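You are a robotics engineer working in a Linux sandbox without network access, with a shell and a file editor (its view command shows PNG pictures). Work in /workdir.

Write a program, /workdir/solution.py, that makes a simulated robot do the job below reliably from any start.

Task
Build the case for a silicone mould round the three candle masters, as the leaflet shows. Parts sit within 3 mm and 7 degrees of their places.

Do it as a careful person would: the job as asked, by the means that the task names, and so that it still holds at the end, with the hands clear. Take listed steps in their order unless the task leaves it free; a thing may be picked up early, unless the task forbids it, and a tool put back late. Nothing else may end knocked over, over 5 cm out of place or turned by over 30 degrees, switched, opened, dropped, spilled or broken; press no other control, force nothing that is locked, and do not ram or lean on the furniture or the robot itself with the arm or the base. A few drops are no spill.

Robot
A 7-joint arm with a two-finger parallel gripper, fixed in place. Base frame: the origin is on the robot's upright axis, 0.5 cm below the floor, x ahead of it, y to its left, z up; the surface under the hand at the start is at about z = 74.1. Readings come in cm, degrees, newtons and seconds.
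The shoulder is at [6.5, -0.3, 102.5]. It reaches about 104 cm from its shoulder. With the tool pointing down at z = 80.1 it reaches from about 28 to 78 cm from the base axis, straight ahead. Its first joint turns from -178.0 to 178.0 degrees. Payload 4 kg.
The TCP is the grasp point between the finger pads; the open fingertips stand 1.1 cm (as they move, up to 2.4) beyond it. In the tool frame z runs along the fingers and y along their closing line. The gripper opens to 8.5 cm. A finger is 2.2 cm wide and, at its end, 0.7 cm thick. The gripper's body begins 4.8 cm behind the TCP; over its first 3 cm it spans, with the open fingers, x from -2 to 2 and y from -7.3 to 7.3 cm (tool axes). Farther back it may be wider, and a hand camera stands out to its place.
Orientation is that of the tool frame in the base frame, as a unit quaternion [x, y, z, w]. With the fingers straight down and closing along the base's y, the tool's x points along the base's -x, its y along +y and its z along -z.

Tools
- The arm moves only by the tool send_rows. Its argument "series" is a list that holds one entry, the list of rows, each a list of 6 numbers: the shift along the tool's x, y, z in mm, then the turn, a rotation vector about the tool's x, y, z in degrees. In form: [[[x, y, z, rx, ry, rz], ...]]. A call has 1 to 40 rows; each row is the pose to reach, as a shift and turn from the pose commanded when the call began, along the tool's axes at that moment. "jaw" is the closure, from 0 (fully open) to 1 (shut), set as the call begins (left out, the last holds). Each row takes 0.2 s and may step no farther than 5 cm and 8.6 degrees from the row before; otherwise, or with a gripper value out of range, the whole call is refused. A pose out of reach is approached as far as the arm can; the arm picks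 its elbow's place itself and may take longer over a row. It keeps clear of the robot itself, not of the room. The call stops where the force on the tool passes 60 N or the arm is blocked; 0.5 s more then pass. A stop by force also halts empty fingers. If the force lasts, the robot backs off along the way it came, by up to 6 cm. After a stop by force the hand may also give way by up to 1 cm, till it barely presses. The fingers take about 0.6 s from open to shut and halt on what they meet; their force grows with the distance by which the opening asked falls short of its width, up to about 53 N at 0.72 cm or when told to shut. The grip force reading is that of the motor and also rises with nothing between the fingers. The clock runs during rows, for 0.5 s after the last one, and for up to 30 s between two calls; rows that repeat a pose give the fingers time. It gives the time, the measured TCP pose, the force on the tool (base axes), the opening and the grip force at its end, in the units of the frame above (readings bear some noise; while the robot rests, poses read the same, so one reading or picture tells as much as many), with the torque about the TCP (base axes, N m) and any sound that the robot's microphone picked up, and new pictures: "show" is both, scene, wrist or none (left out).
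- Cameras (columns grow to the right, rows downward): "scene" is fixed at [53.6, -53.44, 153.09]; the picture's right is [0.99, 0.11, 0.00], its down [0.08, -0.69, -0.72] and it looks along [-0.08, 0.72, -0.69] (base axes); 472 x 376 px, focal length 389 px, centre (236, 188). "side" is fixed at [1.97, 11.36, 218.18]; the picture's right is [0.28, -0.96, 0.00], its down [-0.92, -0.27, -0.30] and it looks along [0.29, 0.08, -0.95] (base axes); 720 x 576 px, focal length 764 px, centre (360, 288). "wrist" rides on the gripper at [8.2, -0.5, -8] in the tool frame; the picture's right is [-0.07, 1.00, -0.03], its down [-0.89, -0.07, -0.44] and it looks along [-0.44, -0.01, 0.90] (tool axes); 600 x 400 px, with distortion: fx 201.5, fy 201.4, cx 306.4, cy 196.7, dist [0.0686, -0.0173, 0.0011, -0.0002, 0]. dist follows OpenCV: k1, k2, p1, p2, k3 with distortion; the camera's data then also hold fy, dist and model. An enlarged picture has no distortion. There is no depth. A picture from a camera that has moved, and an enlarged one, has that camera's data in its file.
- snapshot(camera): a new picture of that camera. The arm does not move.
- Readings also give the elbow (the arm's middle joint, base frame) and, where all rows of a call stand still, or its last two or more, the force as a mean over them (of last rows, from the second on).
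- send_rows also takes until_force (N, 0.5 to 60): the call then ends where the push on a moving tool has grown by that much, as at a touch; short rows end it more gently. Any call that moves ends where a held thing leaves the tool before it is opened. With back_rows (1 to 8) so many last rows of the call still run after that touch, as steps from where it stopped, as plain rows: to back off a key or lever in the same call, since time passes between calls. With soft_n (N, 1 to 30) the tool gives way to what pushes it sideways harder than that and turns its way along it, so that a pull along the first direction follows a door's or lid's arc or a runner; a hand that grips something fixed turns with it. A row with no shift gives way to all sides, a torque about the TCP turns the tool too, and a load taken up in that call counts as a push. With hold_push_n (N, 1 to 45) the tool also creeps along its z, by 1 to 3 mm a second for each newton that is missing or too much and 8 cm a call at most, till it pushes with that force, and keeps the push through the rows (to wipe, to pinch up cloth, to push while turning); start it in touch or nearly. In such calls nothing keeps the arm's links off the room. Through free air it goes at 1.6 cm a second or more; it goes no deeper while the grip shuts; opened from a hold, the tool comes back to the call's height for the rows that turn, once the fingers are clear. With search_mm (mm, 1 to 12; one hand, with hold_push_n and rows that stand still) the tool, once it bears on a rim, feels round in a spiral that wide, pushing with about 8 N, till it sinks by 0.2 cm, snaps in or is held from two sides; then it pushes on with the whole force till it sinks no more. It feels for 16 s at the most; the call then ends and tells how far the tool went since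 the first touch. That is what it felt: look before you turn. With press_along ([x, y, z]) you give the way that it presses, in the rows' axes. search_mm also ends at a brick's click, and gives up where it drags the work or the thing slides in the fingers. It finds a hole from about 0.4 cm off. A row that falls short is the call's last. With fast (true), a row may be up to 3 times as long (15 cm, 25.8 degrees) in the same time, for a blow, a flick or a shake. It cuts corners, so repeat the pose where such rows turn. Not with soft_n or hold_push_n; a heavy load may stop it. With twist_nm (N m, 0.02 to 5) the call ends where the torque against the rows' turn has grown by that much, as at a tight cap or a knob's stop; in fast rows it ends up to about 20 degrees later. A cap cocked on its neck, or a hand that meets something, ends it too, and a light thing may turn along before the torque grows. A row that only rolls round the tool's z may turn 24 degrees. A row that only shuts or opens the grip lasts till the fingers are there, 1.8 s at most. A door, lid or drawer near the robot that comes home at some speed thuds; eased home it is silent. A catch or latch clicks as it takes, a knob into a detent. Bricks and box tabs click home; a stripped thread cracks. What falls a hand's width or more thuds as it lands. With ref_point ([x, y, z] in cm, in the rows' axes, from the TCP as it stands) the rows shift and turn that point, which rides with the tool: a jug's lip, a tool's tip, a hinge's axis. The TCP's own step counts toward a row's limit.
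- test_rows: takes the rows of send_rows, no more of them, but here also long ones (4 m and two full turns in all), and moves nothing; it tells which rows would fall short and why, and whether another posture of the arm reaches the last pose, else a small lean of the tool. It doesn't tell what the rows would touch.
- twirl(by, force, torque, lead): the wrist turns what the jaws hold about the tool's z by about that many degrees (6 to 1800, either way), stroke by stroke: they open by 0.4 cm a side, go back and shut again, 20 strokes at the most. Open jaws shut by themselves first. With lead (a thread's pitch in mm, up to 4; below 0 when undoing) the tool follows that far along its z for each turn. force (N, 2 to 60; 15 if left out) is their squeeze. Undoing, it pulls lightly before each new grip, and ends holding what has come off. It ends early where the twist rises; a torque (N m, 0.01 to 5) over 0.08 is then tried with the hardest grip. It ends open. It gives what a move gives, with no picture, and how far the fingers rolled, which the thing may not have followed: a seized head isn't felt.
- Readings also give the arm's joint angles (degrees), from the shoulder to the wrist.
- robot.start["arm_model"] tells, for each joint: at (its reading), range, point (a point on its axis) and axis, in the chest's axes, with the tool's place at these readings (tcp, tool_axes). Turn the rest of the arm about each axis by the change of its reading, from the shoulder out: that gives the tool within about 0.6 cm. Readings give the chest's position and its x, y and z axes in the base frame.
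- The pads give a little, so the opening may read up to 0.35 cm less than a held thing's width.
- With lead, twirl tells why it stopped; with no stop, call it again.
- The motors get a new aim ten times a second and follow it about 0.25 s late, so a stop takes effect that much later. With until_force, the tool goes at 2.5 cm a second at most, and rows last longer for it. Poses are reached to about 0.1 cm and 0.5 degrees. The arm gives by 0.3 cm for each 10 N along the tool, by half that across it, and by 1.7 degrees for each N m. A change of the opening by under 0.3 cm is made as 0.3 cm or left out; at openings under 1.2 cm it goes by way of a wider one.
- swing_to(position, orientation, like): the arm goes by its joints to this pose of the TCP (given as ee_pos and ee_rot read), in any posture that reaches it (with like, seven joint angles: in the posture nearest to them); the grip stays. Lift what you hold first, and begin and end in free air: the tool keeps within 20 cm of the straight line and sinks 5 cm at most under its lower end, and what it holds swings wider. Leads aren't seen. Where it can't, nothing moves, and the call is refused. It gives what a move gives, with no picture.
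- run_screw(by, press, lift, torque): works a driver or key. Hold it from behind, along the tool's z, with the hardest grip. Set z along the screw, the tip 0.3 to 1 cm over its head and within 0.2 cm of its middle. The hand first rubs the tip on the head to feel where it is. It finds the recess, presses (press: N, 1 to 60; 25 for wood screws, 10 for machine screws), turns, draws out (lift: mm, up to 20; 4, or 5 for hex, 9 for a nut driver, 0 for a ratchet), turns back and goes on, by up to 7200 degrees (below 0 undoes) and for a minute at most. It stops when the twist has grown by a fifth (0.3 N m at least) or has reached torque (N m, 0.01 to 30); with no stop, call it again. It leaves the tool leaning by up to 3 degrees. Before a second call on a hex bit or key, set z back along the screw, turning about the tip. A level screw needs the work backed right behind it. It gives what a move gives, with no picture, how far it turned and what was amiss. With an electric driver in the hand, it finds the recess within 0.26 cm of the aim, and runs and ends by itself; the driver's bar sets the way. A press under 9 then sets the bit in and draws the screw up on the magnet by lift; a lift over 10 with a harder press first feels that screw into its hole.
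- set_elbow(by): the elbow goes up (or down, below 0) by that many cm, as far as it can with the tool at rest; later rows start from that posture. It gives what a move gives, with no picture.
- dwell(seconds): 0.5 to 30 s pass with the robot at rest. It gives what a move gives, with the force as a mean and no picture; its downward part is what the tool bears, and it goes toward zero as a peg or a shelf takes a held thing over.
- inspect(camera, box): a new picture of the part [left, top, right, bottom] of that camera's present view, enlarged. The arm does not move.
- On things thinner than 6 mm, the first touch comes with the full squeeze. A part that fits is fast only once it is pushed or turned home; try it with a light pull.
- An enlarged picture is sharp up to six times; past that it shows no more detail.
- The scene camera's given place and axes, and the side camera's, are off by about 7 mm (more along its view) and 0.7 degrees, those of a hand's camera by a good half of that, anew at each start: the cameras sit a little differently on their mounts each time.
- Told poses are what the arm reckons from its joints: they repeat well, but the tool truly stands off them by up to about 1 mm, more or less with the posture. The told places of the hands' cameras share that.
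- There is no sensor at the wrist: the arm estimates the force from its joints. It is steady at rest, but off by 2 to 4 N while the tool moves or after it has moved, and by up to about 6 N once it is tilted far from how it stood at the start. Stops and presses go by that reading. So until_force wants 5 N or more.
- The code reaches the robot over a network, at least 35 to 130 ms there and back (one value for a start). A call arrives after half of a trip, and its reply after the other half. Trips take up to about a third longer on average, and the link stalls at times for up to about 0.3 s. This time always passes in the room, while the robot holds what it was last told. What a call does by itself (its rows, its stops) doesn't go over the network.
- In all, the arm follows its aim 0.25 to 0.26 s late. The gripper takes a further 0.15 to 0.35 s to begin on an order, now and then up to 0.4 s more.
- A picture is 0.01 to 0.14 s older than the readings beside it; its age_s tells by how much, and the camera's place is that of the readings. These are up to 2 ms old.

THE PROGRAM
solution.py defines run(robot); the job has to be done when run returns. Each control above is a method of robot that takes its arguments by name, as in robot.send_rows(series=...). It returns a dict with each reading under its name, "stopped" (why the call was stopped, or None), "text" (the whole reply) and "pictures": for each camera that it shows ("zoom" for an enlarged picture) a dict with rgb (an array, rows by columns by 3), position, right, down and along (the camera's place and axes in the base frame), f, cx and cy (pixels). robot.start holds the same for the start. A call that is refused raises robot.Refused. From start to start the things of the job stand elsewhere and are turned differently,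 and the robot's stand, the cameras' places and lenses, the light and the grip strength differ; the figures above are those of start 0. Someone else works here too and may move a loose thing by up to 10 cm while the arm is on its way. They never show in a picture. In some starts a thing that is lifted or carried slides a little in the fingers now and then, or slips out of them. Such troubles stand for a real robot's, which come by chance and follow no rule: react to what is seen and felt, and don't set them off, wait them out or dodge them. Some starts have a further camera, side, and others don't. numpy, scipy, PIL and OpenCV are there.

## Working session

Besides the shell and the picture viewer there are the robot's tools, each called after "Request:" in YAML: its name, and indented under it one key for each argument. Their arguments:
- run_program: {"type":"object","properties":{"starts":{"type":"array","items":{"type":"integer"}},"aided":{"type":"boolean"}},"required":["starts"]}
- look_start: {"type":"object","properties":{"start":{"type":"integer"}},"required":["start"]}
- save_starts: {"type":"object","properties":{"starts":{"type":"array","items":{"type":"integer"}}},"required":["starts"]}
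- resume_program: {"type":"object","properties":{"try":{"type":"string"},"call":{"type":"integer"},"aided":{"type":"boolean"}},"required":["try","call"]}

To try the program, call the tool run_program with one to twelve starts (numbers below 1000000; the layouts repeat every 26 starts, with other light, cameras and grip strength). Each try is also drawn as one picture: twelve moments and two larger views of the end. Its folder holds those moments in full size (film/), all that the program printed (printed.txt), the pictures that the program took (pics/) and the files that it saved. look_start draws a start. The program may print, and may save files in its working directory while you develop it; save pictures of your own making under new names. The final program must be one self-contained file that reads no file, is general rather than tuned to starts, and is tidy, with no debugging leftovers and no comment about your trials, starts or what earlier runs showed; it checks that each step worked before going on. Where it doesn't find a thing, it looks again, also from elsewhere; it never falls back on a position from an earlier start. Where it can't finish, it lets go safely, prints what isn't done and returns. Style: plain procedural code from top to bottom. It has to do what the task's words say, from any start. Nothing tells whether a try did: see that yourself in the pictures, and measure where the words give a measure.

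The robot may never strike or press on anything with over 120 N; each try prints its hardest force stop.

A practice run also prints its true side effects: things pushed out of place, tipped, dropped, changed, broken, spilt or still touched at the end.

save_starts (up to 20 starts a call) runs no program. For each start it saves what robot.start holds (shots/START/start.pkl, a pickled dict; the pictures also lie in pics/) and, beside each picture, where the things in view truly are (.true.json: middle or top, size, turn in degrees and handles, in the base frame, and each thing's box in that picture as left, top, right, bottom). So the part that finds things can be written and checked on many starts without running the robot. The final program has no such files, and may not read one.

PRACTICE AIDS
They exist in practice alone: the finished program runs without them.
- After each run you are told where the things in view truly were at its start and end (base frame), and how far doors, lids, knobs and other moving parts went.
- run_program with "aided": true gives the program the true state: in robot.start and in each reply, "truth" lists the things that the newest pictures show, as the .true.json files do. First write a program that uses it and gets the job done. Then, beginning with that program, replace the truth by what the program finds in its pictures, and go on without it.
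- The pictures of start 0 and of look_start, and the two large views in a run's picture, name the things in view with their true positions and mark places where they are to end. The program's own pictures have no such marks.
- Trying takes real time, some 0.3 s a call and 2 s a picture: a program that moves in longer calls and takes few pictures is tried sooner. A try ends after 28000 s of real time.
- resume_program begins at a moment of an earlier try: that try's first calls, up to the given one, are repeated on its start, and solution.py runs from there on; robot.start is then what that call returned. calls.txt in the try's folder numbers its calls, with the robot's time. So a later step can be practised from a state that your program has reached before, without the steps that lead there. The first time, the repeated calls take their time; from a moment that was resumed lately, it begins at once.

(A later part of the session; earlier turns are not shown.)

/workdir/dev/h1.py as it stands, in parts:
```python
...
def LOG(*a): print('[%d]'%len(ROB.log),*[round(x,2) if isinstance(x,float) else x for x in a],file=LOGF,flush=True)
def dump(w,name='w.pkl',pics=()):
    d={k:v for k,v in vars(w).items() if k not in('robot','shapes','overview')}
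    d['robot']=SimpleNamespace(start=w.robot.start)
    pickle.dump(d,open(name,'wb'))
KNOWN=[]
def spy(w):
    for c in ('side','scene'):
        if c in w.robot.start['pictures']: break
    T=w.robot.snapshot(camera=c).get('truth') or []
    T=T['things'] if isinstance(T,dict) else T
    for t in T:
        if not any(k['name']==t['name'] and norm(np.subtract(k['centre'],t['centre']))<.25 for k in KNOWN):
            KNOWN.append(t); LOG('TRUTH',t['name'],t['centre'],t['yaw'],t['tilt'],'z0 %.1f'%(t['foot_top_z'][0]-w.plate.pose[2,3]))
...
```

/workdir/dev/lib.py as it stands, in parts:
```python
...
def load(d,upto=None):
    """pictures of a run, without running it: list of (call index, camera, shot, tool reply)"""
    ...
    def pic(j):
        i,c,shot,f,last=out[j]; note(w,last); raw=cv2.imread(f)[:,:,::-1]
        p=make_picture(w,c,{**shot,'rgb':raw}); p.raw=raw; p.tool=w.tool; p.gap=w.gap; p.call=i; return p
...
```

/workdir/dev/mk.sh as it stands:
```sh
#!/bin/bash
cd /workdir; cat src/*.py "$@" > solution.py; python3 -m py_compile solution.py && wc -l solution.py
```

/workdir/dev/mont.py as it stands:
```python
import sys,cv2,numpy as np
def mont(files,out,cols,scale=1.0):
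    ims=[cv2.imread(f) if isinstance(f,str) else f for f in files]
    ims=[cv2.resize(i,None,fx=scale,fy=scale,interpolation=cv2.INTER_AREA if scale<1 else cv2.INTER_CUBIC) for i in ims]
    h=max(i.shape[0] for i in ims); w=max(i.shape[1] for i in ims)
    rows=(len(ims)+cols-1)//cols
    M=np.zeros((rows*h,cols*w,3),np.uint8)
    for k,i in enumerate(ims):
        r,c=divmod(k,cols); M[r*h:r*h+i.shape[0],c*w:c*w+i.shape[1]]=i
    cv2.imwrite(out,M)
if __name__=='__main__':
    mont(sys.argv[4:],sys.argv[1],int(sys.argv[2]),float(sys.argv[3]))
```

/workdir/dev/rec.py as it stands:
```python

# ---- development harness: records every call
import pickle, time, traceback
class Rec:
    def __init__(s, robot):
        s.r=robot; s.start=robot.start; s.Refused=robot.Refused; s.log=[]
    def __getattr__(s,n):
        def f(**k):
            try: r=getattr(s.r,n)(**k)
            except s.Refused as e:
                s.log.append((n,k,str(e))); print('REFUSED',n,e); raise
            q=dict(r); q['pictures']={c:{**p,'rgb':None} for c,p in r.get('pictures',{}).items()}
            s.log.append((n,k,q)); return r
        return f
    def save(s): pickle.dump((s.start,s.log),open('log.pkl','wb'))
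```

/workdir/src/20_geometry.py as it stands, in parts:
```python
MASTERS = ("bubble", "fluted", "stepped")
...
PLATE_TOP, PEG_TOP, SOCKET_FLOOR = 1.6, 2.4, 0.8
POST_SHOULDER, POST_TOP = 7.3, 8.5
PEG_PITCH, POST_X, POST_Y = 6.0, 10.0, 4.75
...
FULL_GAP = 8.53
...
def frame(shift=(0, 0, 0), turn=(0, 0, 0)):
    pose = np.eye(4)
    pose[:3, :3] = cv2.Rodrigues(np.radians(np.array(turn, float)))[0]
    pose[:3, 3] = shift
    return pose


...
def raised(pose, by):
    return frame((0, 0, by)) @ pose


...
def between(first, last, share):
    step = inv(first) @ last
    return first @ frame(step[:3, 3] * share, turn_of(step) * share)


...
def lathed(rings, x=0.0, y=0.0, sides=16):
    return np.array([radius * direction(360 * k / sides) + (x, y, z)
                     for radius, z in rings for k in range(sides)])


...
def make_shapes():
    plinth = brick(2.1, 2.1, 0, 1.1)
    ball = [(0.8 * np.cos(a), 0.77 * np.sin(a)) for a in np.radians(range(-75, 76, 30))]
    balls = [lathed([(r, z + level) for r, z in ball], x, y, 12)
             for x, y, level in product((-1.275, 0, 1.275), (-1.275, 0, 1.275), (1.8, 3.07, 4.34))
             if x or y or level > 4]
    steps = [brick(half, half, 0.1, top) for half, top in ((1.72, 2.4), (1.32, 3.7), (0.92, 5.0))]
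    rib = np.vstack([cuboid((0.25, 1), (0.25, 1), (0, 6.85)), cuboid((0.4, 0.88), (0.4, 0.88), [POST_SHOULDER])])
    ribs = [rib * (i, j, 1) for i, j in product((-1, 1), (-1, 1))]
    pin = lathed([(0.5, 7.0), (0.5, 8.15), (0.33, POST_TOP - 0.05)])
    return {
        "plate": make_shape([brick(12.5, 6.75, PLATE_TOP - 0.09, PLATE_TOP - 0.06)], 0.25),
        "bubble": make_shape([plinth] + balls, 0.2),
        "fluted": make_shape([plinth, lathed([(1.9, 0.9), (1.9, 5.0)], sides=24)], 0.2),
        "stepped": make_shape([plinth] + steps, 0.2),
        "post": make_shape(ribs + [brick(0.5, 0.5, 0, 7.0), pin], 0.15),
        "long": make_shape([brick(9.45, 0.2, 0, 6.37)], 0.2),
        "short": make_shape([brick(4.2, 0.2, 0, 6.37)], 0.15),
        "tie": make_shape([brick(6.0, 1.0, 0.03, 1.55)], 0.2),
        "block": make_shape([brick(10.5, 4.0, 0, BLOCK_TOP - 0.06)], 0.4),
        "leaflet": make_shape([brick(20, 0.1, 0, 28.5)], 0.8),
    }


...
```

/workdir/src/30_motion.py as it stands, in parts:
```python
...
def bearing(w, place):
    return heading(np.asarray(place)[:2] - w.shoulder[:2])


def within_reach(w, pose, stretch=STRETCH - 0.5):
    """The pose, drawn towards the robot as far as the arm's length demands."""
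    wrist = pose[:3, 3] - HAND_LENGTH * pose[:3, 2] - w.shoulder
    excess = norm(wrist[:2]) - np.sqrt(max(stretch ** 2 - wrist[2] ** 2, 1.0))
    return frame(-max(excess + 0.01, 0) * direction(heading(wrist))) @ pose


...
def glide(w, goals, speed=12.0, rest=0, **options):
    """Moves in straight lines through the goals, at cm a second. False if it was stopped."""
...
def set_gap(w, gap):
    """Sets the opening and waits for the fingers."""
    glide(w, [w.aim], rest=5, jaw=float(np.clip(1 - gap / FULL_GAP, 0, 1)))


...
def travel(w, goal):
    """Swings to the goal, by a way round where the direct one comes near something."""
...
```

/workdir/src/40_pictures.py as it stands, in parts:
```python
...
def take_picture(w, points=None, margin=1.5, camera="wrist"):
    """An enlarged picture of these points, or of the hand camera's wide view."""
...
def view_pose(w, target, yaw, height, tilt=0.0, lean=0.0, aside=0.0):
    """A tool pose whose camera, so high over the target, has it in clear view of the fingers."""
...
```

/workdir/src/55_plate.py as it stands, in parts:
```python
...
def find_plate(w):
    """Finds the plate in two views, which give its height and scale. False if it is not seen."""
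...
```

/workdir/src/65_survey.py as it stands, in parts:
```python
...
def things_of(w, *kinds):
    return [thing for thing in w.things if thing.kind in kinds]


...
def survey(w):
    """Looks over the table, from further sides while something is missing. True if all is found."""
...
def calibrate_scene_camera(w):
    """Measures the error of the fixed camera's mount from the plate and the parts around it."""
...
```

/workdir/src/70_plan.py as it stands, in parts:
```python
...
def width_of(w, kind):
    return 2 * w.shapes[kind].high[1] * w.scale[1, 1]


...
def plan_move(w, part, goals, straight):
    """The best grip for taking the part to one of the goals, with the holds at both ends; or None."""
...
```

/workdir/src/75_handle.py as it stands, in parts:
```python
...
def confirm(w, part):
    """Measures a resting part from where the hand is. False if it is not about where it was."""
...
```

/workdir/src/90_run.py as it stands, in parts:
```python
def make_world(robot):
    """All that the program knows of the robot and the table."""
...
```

View /workdir/pics/m1.png

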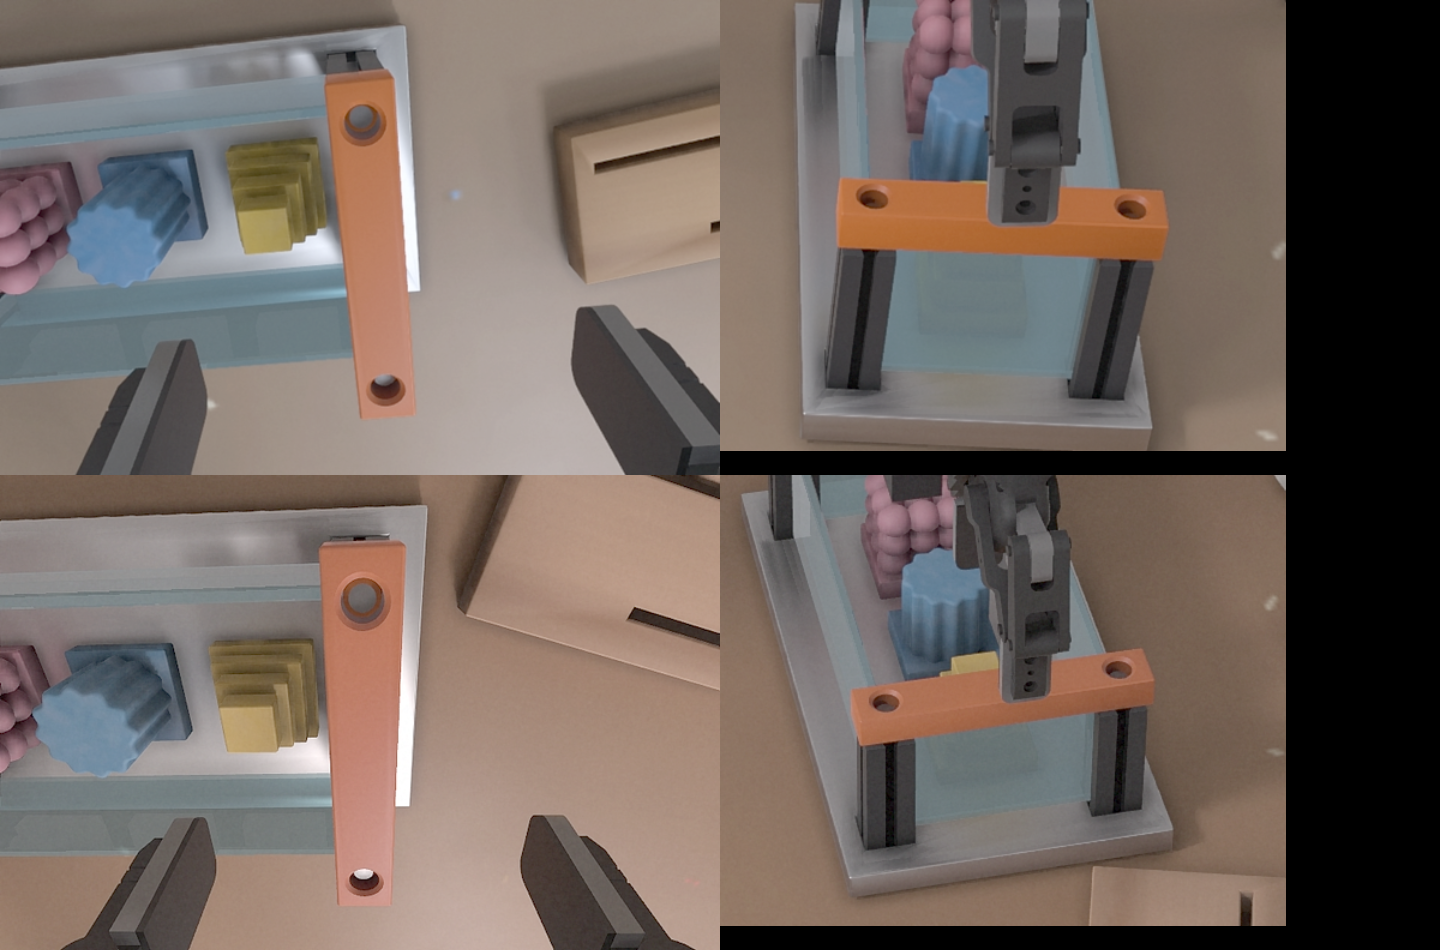

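```bash
cd /workdir && cat > dev/ev.py <<'E'
import sys,pickle,numpy as np
for d in sys.argv[1:]:
    start,log=pickle.load(open(d+'/log.pkl','rb')); K=list(start.get('truth',[])); last=start; print(d)
    for i,(n,k,r) in enumerate(log):
        if isinstance(r,str): continue
        if 'ee_pos' in r: last=r
        for t in r.get('truth') or []:
            same=[q for q in K if q['name']==t['name']]
            if not any(np.linalg.norm(np.subtract(q['centre'],t['centre']))<.4 for q in same):
                K.append(t); pl=[q for q in K if 'plate' in q['name']][-1]
                dd=np.linalg.norm(np.subtract(last['ee_pos'],t['centre'])); z=t['foot_top_z'][0]-pl['foot_top_z'][0]
                if same and z<.66 and not('block' in t['name'] and len(same)<2) or t['tilt']>8 and last['gripper_force']<10: print(' ',i,n,last['time_s'],t['name'],t['centre'],t['yaw'],'tilt',t['tilt'],'z %.1f'%z,'moved %.1f'%min(np.linalg.norm(np.subtract(q['centre'],t['centre'])) for q in same),'hand dist %.0f'%dd)
E
python3 dev/ev.py runs/013_start9; sed -n 1,34p runs/013_start9/calls.txt | cut -c1-100
```

```text
runs/013_start9
  21 send_rows 48.9 mould case plate [44.6, 39.1, 75.3] 4.0 tilt 0 z 0.0 moved 6.8 hand dist 6
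  95 send_rows 175.9 corner post [40.7, 29.3, 78.4] 7.0 tilt 0 z 0.2 moved 2.0 hand dist 2
  127 send_rows 214.5 corner post [40.0, 39.4, 80.2] 6.0 tilt 10 z 1.9 moved 0.8 hand dist 2
  128 send_rows 215.6 corner post [40.5, 44.0, 76.7] -16.0 tilt 90 z 1.5 moved 5.8 hand dist 12
  142 send_rows 241.4 corner post [61.2, 31.9, 78.2] -83.0 tilt 0 z 0.0 moved 1.8 hand dist 2
  158 send_rows 271.6 corner post [59.9, 41.7, 78.3] 8.0 tilt 0 z 0.1 moved 1.8 hand dist 2
  178 send_rows 310.2 long wall panel [51.0, 30.6, 77.2] -173.0 tilt 0 z 0.0 moved 1.2 hand dist 5
  241 send_rows 432.6 short wall panel [60.6, 36.7, 77.2] 98.0 tilt 0 z 0.0 moved 0.9 hand dist 4
  273 send_rows 500.6 tie bar [37.6, 32.3, 76.7] 98.0 tilt 90 z 1.5 moved 0.8 hand dist 25
1 11.8 s swing_to
2 11.8 s inspect
3 15.2 s swing_to
4 15.2 s inspect
5 18.6 s swing_to
6 18.6 s inspect
7 22.2 s swing_to
8 22.2 s inspect
9 25.4 s swing_to
10 25.4 s inspect
11 27.7 s swing_to
12 27.7 s inspect
13 32.5 s swing_to
14 32.6 s inspect
15 37.4 s swing_to
16 37.5 s inspect
17 39.8 s swing_to
18 39.9 s inspect
19 42.9 s swing_to
20 43.0 s inspect
21 46.9 s swing_to
22 48.9 s send_rows
23 51.7 s send_rows
24 53.5 s send_rows
25 56.0 s send_rows
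26 65.8 s swing_to
27 65.9 s inspect
28 68.1 s swing_to
29 68.2 s inspect
30 69.7 s swing_to
31 69.7 s inspect
32 71.2 s swing_to
33 71.3 s inspect
34 72.7 s swing_to
```

```bash
cd /workdir
sed -i 's/POST_SHOULDER, POST_TOP = 7.3, 8.5/POST_SHOULDER, POST_TOP = 7.48, 8.5/; s/(0, 6.85)), cuboid/(0, 6.95)), cuboid/' src/20_geometry.py
sed -n '1,/^def run/p' dev/h1.py | head -n -1 > dev/h0.py
cat > dev/h3.py <<'E'
def run(robot):
    global ROB
    ROB=robot=Rec(robot); KNOWN.extend(robot.start.get('truth') or []); drops=[]
    try:
        w=make_world(robot)
        print(find_plate(w),survey(w)); calibrate_scene_camera(w); LOG(w.calibrated)
        dump(w,'w0.pkl'); rng=np.random.default_rng(int(w.plate.pose[0,3]*100))
        L,S=things_of(w,'long'),things_of(w,'short')
        for part in [L[0],S[1],L[1],S[0]]+things_of(w,'post')[:3]+things_of(w,*MASTERS)+things_of(w,'tie')[:1]:
            plan=plan_move(w,part,[raised(part.pose,0)@frame((0,0,0))],0.5) or plan_move(w,part,[w.plate.pose@frame((0,0,3))],0.5)
            if not plan or not travel(w,plan.pick.way[2]) or not confirm(w,part): LOG('skip',part.kind); continue
            down,lifted,high=plan.pick.way
            set_gap(w,plan.pick.gap); glide(w,[lifted,down]); set_gap(w,0)
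            f=rng.uniform(.2,1); mid=between(lifted,high,f)
            if part.kind in MASTERS+('tie',): mid=high@frame(turn=(rng.choice([-1,1])*48,0,0)); mid=within_reach(w,mid)
            glide(w,[lifted,high if part.kind in MASTERS+('tie',) else mid,mid])
            glide(w,[frame((*rng.normal(0,.3,2),0))@mid],rest=5,jaw=1-(width_of(w,part.kind)+.5)/FULL_GAP)
            glide(w,[high]); set_gap(w,FULL_GAP)
            middle=np.r_[part.pose[:2,3],w.plate.pose[2,3]]; n=len(robot.log)
            for yaw,tilt,lean,aside in((-90,0,-8,-17),(-90,32,0,0),(-90,10,22,12),(-90,-22,0,0)):
                if travel(w,view_pose(w,middle,bearing(w,middle)+yaw,30,tilt,lean,aside)): take_picture(w,middle+lathed([(16,0),(16,4)]),0)
            take_picture(w,middle+lathed([(16,0),(16,4)]),0,'scene')
            LOG('drop',part.kind,'%.1f'%(mid[2,3]-down[2,3]),part.pose[:2,3]); drops.append((part.kind,part.pose,n,len(robot.log))); spy(w)
    finally: robot.save(); dump(w); pickle.dump(drops,open('drops.pkl','wb'))
E
dev/mk.sh dev/rec.py dev/h0.py dev/h3.py
```

```text
1236 solution.py
```

Request:
run_program:
  starts: [1,11,5,22]
  aided: true

```text
start 1: the program ran to its end; ended at 452 s after 252 calls; force stops 0; side effects: mb post2 was dropped, not set down; picture: runs/014_start1/film.png
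truly, at the start (base frame, cm): mould case plate middle [51.7, 42.6, 79.5], turned 127.0 degrees; corner post middle [50.9, 18.3, 82.6], turned -44.0 degrees; corner post middle [55.8, 15.3, 82.6], turned -39.0 degrees; corner post middle [54.9, 5.6, 82.6], turned -68.0 degrees; corner post middle [59.4, 14.2, 82.6], turned -46.0 degrees; bubble candle master middle [17.7, 54.4, 80.9], turned -45.0 degrees; fluted candle master middle [30.7, 35.8, 80.9], turned -45.0 degrees; stepped candle master middle [27.5, 42.6, 80.9], turned -48.0 degrees; long wall panel middle [30.3, 62.4, 82.2], turned 150.0 degrees; short wall panel middle [28.3, 58.9, 82.2], turned 150.0 degrees; tie bar middle [39.4, 64.2, 79.1], turned -106.0 degrees; long wall panel middle [68.9, 20.7, 82.2], turned 135.0 degrees; short wall panel middle [66.1, 17.8, 82.2], turned 135.0 degrees; tie bar middle [63.1, 2.6, 79.1], turned 19.0 degrees; panel block middle [67.5, 19.2, 79.3], turned -45.0 degrees
truly, at the end (base frame, cm): 
True True

start 11: the program ran to its end; ended at 498 s after 280 calls; force stops 0; side effects: mb tie1 was dropped, not set down; picture: runs/014_start11/film.png
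truly, at the start (base frame, cm): mould case plate middle [33.6, 31.8, 73.6], turned -148.0 degrees; corner post middle [38.0, 57.5, 76.8], turned -47.0 degrees; corner post middle [48.0, 26.8, 76.8], turned -41.0 degrees; corner post middle [50.3, 7.8, 76.8], turned -5.0 degrees; corner post middle [51.3, 2.4, 76.8], turned -81.0 degrees; bubble candle master middle [6.2, 51.2, 75.0], turned 131.0 degrees; fluted candle master middle [55.6, 20.0, 75.1], turned -42.0 degrees; stepped candle master middle [24.1, 43.4, 75.0], turned 169.0 degrees; long wall panel middle [15.3, 66.8, 76.3], turned 110.0 degrees; short wall panel middle [10.8, 65.2, 76.3], turned 110.0 degrees; tie bar middle [-5.7, 67.2, 73.2], turned 44.0 degrees; long wall panel middle [73.4, 26.1, 76.3], turned 134.0 degrees; short wall panel middle [69.9, 22.8, 76.3], turned 134.0 degrees; tie bar middle [72.5, 0.4, 73.2], turned -22.0 degrees
truly, at the end (base frame, cm): mould case plate middle [33.6, 31.8, 73.6], turned -148.0 degrees; corner post middle [37.7, 58.1, 76.8], turned -53.0 degrees; corner post middle [48.3, 27.5, 76.8], turned -37.0 degrees; corner post middle [54.2, 3.8, 73.5], turned 109.0 degrees; corner post middle [51.4, 2.0, 76.8], turned -85.0 degrees; bubble candle master middle [8.9, 54.5, 74.7], turned -30.0 degrees; fluted candle master middle [59.9, 14.2, 74.6], turned 136.0 degrees; stepped candle master middle [15.5, 41.8, 74.2], turned -62.0 degrees; long wall panel middle [11.6, 65.9, 74.7], turned 112.0 degrees; short wall panel middle [4.4, 64.4, 72.6], turned 103.0 degrees; tie bar middle [-5.7, 67.2, 73.2], turned 44.0 degrees; long wall panel middle [77.1, 31.5, 72.6], turned 130.0 degrees; short wall panel middle [69.8, 22.8, 74.7], turned 135.0 degrees;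 tie bar middle [74.3, 0.8, 73.2], turned 157.0 degrees; panel block middle [71.7, 24.5, 73.4], turned -46.0 degrees; white tray middle [104.7, -25.1, 74.8], turned -40.0 degrees
True True
REFUSED swing_to it found no way there; nothing moved
REFUSED swing_to it found no way there; nothing moved
REFUSED swing_to it found no way there; nothing moved
REFUSED swing_to it found no way there; nothing moved
REFUSED swing_to it found no way there; nothing moved
REFUSED swing_to it found no way there; nothing moved

start 5: the program ran to its end; ended at 468 s after 265 calls; force stops 1, the hardest at 73 N; side effects: mb long1 was dropped, not set down; picture: runs/014_start5/film.png
truly, at the start (base frame, cm): mould case plate middle [63.4, 27.1, 66.1], turned -54.0 degrees; corner post middle [48.9, 8.2, 68.8], turned -50.0 degrees; corner post middle [50.0, 0.6, 68.8], turned -45.0 degrees; corner post middle [65.0, 4.2, 68.8], turned -20.0 degrees; corner post middle [60.6, -0.2, 68.8], turned -77.0 degrees; bubble candle master middle [43.0, 31.5, 67.3], turned 70.0 degrees; fluted candle master middle [24.4, 68.2, 67.4], turned -135.0 degrees; stepped candle master middle [48.0, 17.9, 67.3], turned 36.0 degrees; long wall panel middle [41.1, 46.8, 68.4], turned 90.0 degrees; short wall panel middle [36.7, 46.7, 68.4], turned 90.0 degrees; tie bar middle [31.3, 64.8, 65.8], turned 150.0 degrees; long wall panel middle [78.9, 6.3, 68.4], turned 114.0 degrees; short wall panel middle [74.9, 4.6, 68.4], turned -66.0 degrees; tie bar middle [64.4, -20.7, 65.8], turned 30.0 degrees; panel block middle [38.9, 46.7, 66.0], turned -90.0 degrees
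truly, at the end (base frame, cm): mould case plate middle [63.4, 27.1, 66.1], turned -54.0 degrees; corner post middle [48.9, 8.2, 68.8], turned -50.0 degrees; corner post middle [50.6, 0.6, 68.8], turned -41.0 degrees; corner post middle [65.3, 3.3, 68.8], turned -26.0 degrees; corner post middle [61.5, -0.7, 68.8], turned -98.0 degrees; bubble candle master middle [40.8, 33.4, 67.3], turned 48.0 degrees; fluted candle master middle [24.3, 68.3, 67.4], turned -135.0 degrees; stepped candle master middle [60.7, 2.5, 66.8], turned 86.0 degrees; long wall panel middle [44.6, 46.8, 66.3], turned 90.0 degrees; short wall panel middle [36.7, 46.8, 68.4], turned 90.0 degrees; tie bar middle [26.1, 64.9, 66.1], turned 150.0 degrees; long wall panel middle [80.4, 4.6, 67.0], turned 128.0 degrees; short wall panel middle [74.8, 4.6, 69.0], turned -67.0 degrees; tie bar middle [64.4, -20.7, 65.8], turned 30.0 degrees; panel block middle [38.9, 46.7, 66.0], turned -90.0 degrees
True True

start 22: the program ran to its end; ended at 380 s after 213 calls; force stops 0; side effects: mb post3 was dropped, not set down; picture: runs/014_start22/film.png
truly, at the start (base frame, cm): mould case plate middle [46.8, 20.4, 85.9], turned -136.0 degrees; corner post middle [52.4, 7.1, 89.4], turned -27.0 degrees; corner post middle [20.6, 43.2, 89.4], turned -57.0 degrees; corner post middle [57.1, -0.5, 89.4], turned -82.0 degrees; corner post middle [40.1, 32.7, 89.4], turned -87.0 degrees; bubble candle master middle [44.3, 56.9, 87.5], turned 118.0 degrees; fluted candle master middle [69.8, -6.5, 87.5], turned -133.0 degrees; stepped candle master middle [58.6, 5.8, 87.5], turned 164.0 degrees; long wall panel middle [30.8, 56.8, 88.9], turned 128.0 degrees; short wall panel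 middle [27.0, 53.8, 88.9], turned 128.0 degrees; tie bar middle [14.9, 54.0, 85.5], turned 10.0 degrees; long wall panel middle [73.5, 8.0, 88.9], turned 140.0 degrees; short wall panel middle [70.4, 4.4, 88.9], turned 140.0 degrees; tie bar middle [88.2, 18.4, 85.5], turned 58.0 degrees
truly, at the end (base frame, cm): mould case plate middle [51.1, 25.3, 85.9], turned -136.0 degrees; corner post middle [52.4, 7.1, 89.4], turned -27.0 degrees; corner post middle [20.8, 42.7, 89.4], turned -57.0 degrees; corner post middle [57.0, -0.4, 89.4], turned -84.0 degrees; corner post middle [40.0, 33.0, 89.4], turned -87.0 degrees; bubble candle master middle [38.2, 62.2, 86.8], turned -44.0 degrees; fluted candle master middle [69.8, -7.3, 87.5], turned -133.0 degrees; stepped candle master middle [58.2, 5.3, 87.5], turned 163.0 degrees; long wall panel middle [30.8, 56.7, 88.9], turned 128.0 degrees; short wall panel middle [27.0, 53.7, 88.9], turned 128.0 degrees; tie bar middle [6.5, 51.9, 85.7], turned 23.0 degrees; long wall panel middle [68.6, 2.8, 87.0], turned 131.0 degrees; short wall panel middle [65.7, -0.9, 84.8], turned 143.0 degrees; tie bar middle [88.2, 18.4, 85.5], turned 58.0 degrees; panel block middle [28.8, 55.3, 85.7], turned -52.0 degrees
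True True
REFUSED swing_to it found no way there; nothing moved
```

```bash
cd /workdir && for s in 1 11 5 22; do echo "-- $s"; sed 's/\[[0-9]*\] //; s/ candle master//; s/ wall panel//; s/corner //; s/TRUTH/->/' runs/014_start$s/log.txt | grep -v confirm | sed 's/\[[^]]*\]//' | tr '\n' ' ' | sed 's/drop/\n/g; s/  */ /g' | tr '\n' '|'; echo; done; cat > dev/t1.py <<'E'
from lib import *
ims=[]
for s in(1,11,5,22):
    d=f'014_start{s}'; w,pic,out,log=load(d)
    for kind,pose,a,b in pickle.load(open(f'runs/{d}/drops.pkl','rb')):
        J=[j for j,o in enumerate(out) if a<=o[0]<b]
        if kind=='long': ims+=[pic(J[k]).raw[:,:,::-1] for k in(1,-1)]
mont(ims,'pics/m1.png',4,.6)
E
python3 dev/t1.py
```

```text
-- 1
 | long 6.1 -> long 146.0 90 z0 2.0 -> panel block -31.0 0 z0 0.0 -> leaflet -38.0 0 z0 0.0 | short 7.2 -> short -86.0 90 z0 2.0 | long 8.5 skip short | post 9.2 -> post 102.0 90 z0 0.0 | post 7.1 | post 11.6 | bubble 11.9 -> bubble 138.0 91 z0 -0.1 | fluted 11.9 -> fluted -48.0 94 z0 -0.3 | stepped 11.9 -> stepped 11.0 0 z0 0.0 | tie 11.9 
-- 11
 | long 9.0 -> long 134.0 0 z0 2.1 -> panel block -46.0 0 z0 0.0 | short 10.5 -> short 103.0 90 z0 0.0 -> panel block -70.0 0 z0 0.0 -> leaflet -43.0 0 z0 0.0 | long 10.0 -> long 112.0 90 z0 2.1 | short 4.7 -> long 130.0 90 z0 0.0 -> short 135.0 90 z0 2.1 | post 3.8 -> post -53.0 0 z0 0.0 | post 7.7 -> post 109.0 90 z0 0.0 -> post -85.0 0 z0 0.0 | post 5.7 -> post -37.0 0 z0 0.0 | bubble 12.2 -> bubble -30.0 92 z0 -0.1 | fluted 12.1 -> fluted 136.0 95 z0 -0.3 | stepped 12.1 -> stepped -62.0 106 z0 -1.1 | tie 12.2 -> tie bar 157.0 180 z0 0.0 -> white tray -40.0 0 z0 1.3 
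-- 5
 | long 9.1 -> long 128.0 90 z0 1.7 -> panel block -66.0 0 z0 0.0 | short 6.1 -> leaflet -56.0 0 z0 0.0 | long 8.2 -> long 90.0 113 z0 0.0 | short 5.4 -> short -67.0 9 z0 0.5 | post 4.9 -> post -26.0 0 z0 0.0 | post 7.8 -> post -79.0 0 z0 0.0 | post 5.7 -> post -41.0 0 z0 0.0 | bubble 10.6 -> bubble 48.0 0 z0 0.0 | fluted 10.5 | stepped 10.5 -> post -98.0 0 z0 0.0 -> stepped 86.0 107 z0 -1.0 | tie 10.6 -> tie bar 150.0 90 z0 0.0 
-- 22
 | long 6.1 -> mould case plate -136.0 0 z0 0.0 -> long 140.0 33 z0 2.2 -> short 140.0 5 z0 0.6 -> panel block -40.0 0 z0 0.0 -> leaflet -53.0 0 z0 0.0 | short 6.1 -> panel block -52.0 0 z0 0.0 | long 9.3 | short 5.8 -> fluted -133.0 0 z0 0.0 -> stepped 163.0 0 z0 0.0 -> long 131.0 100 z0 1.3 -> short 143.0 90 z0 0.0 | post 4.2 -> post -57.0 0 z0 0.0 | post 9.2 -> post -87.0 0 z0 0.0 | post 7.5 | bubble 13.0 -> bubble -44.0 91 z0 -0.1 skip fluted skip stepped | tie 13.0 -> tie bar 23.0 90 z0 0.0 
```

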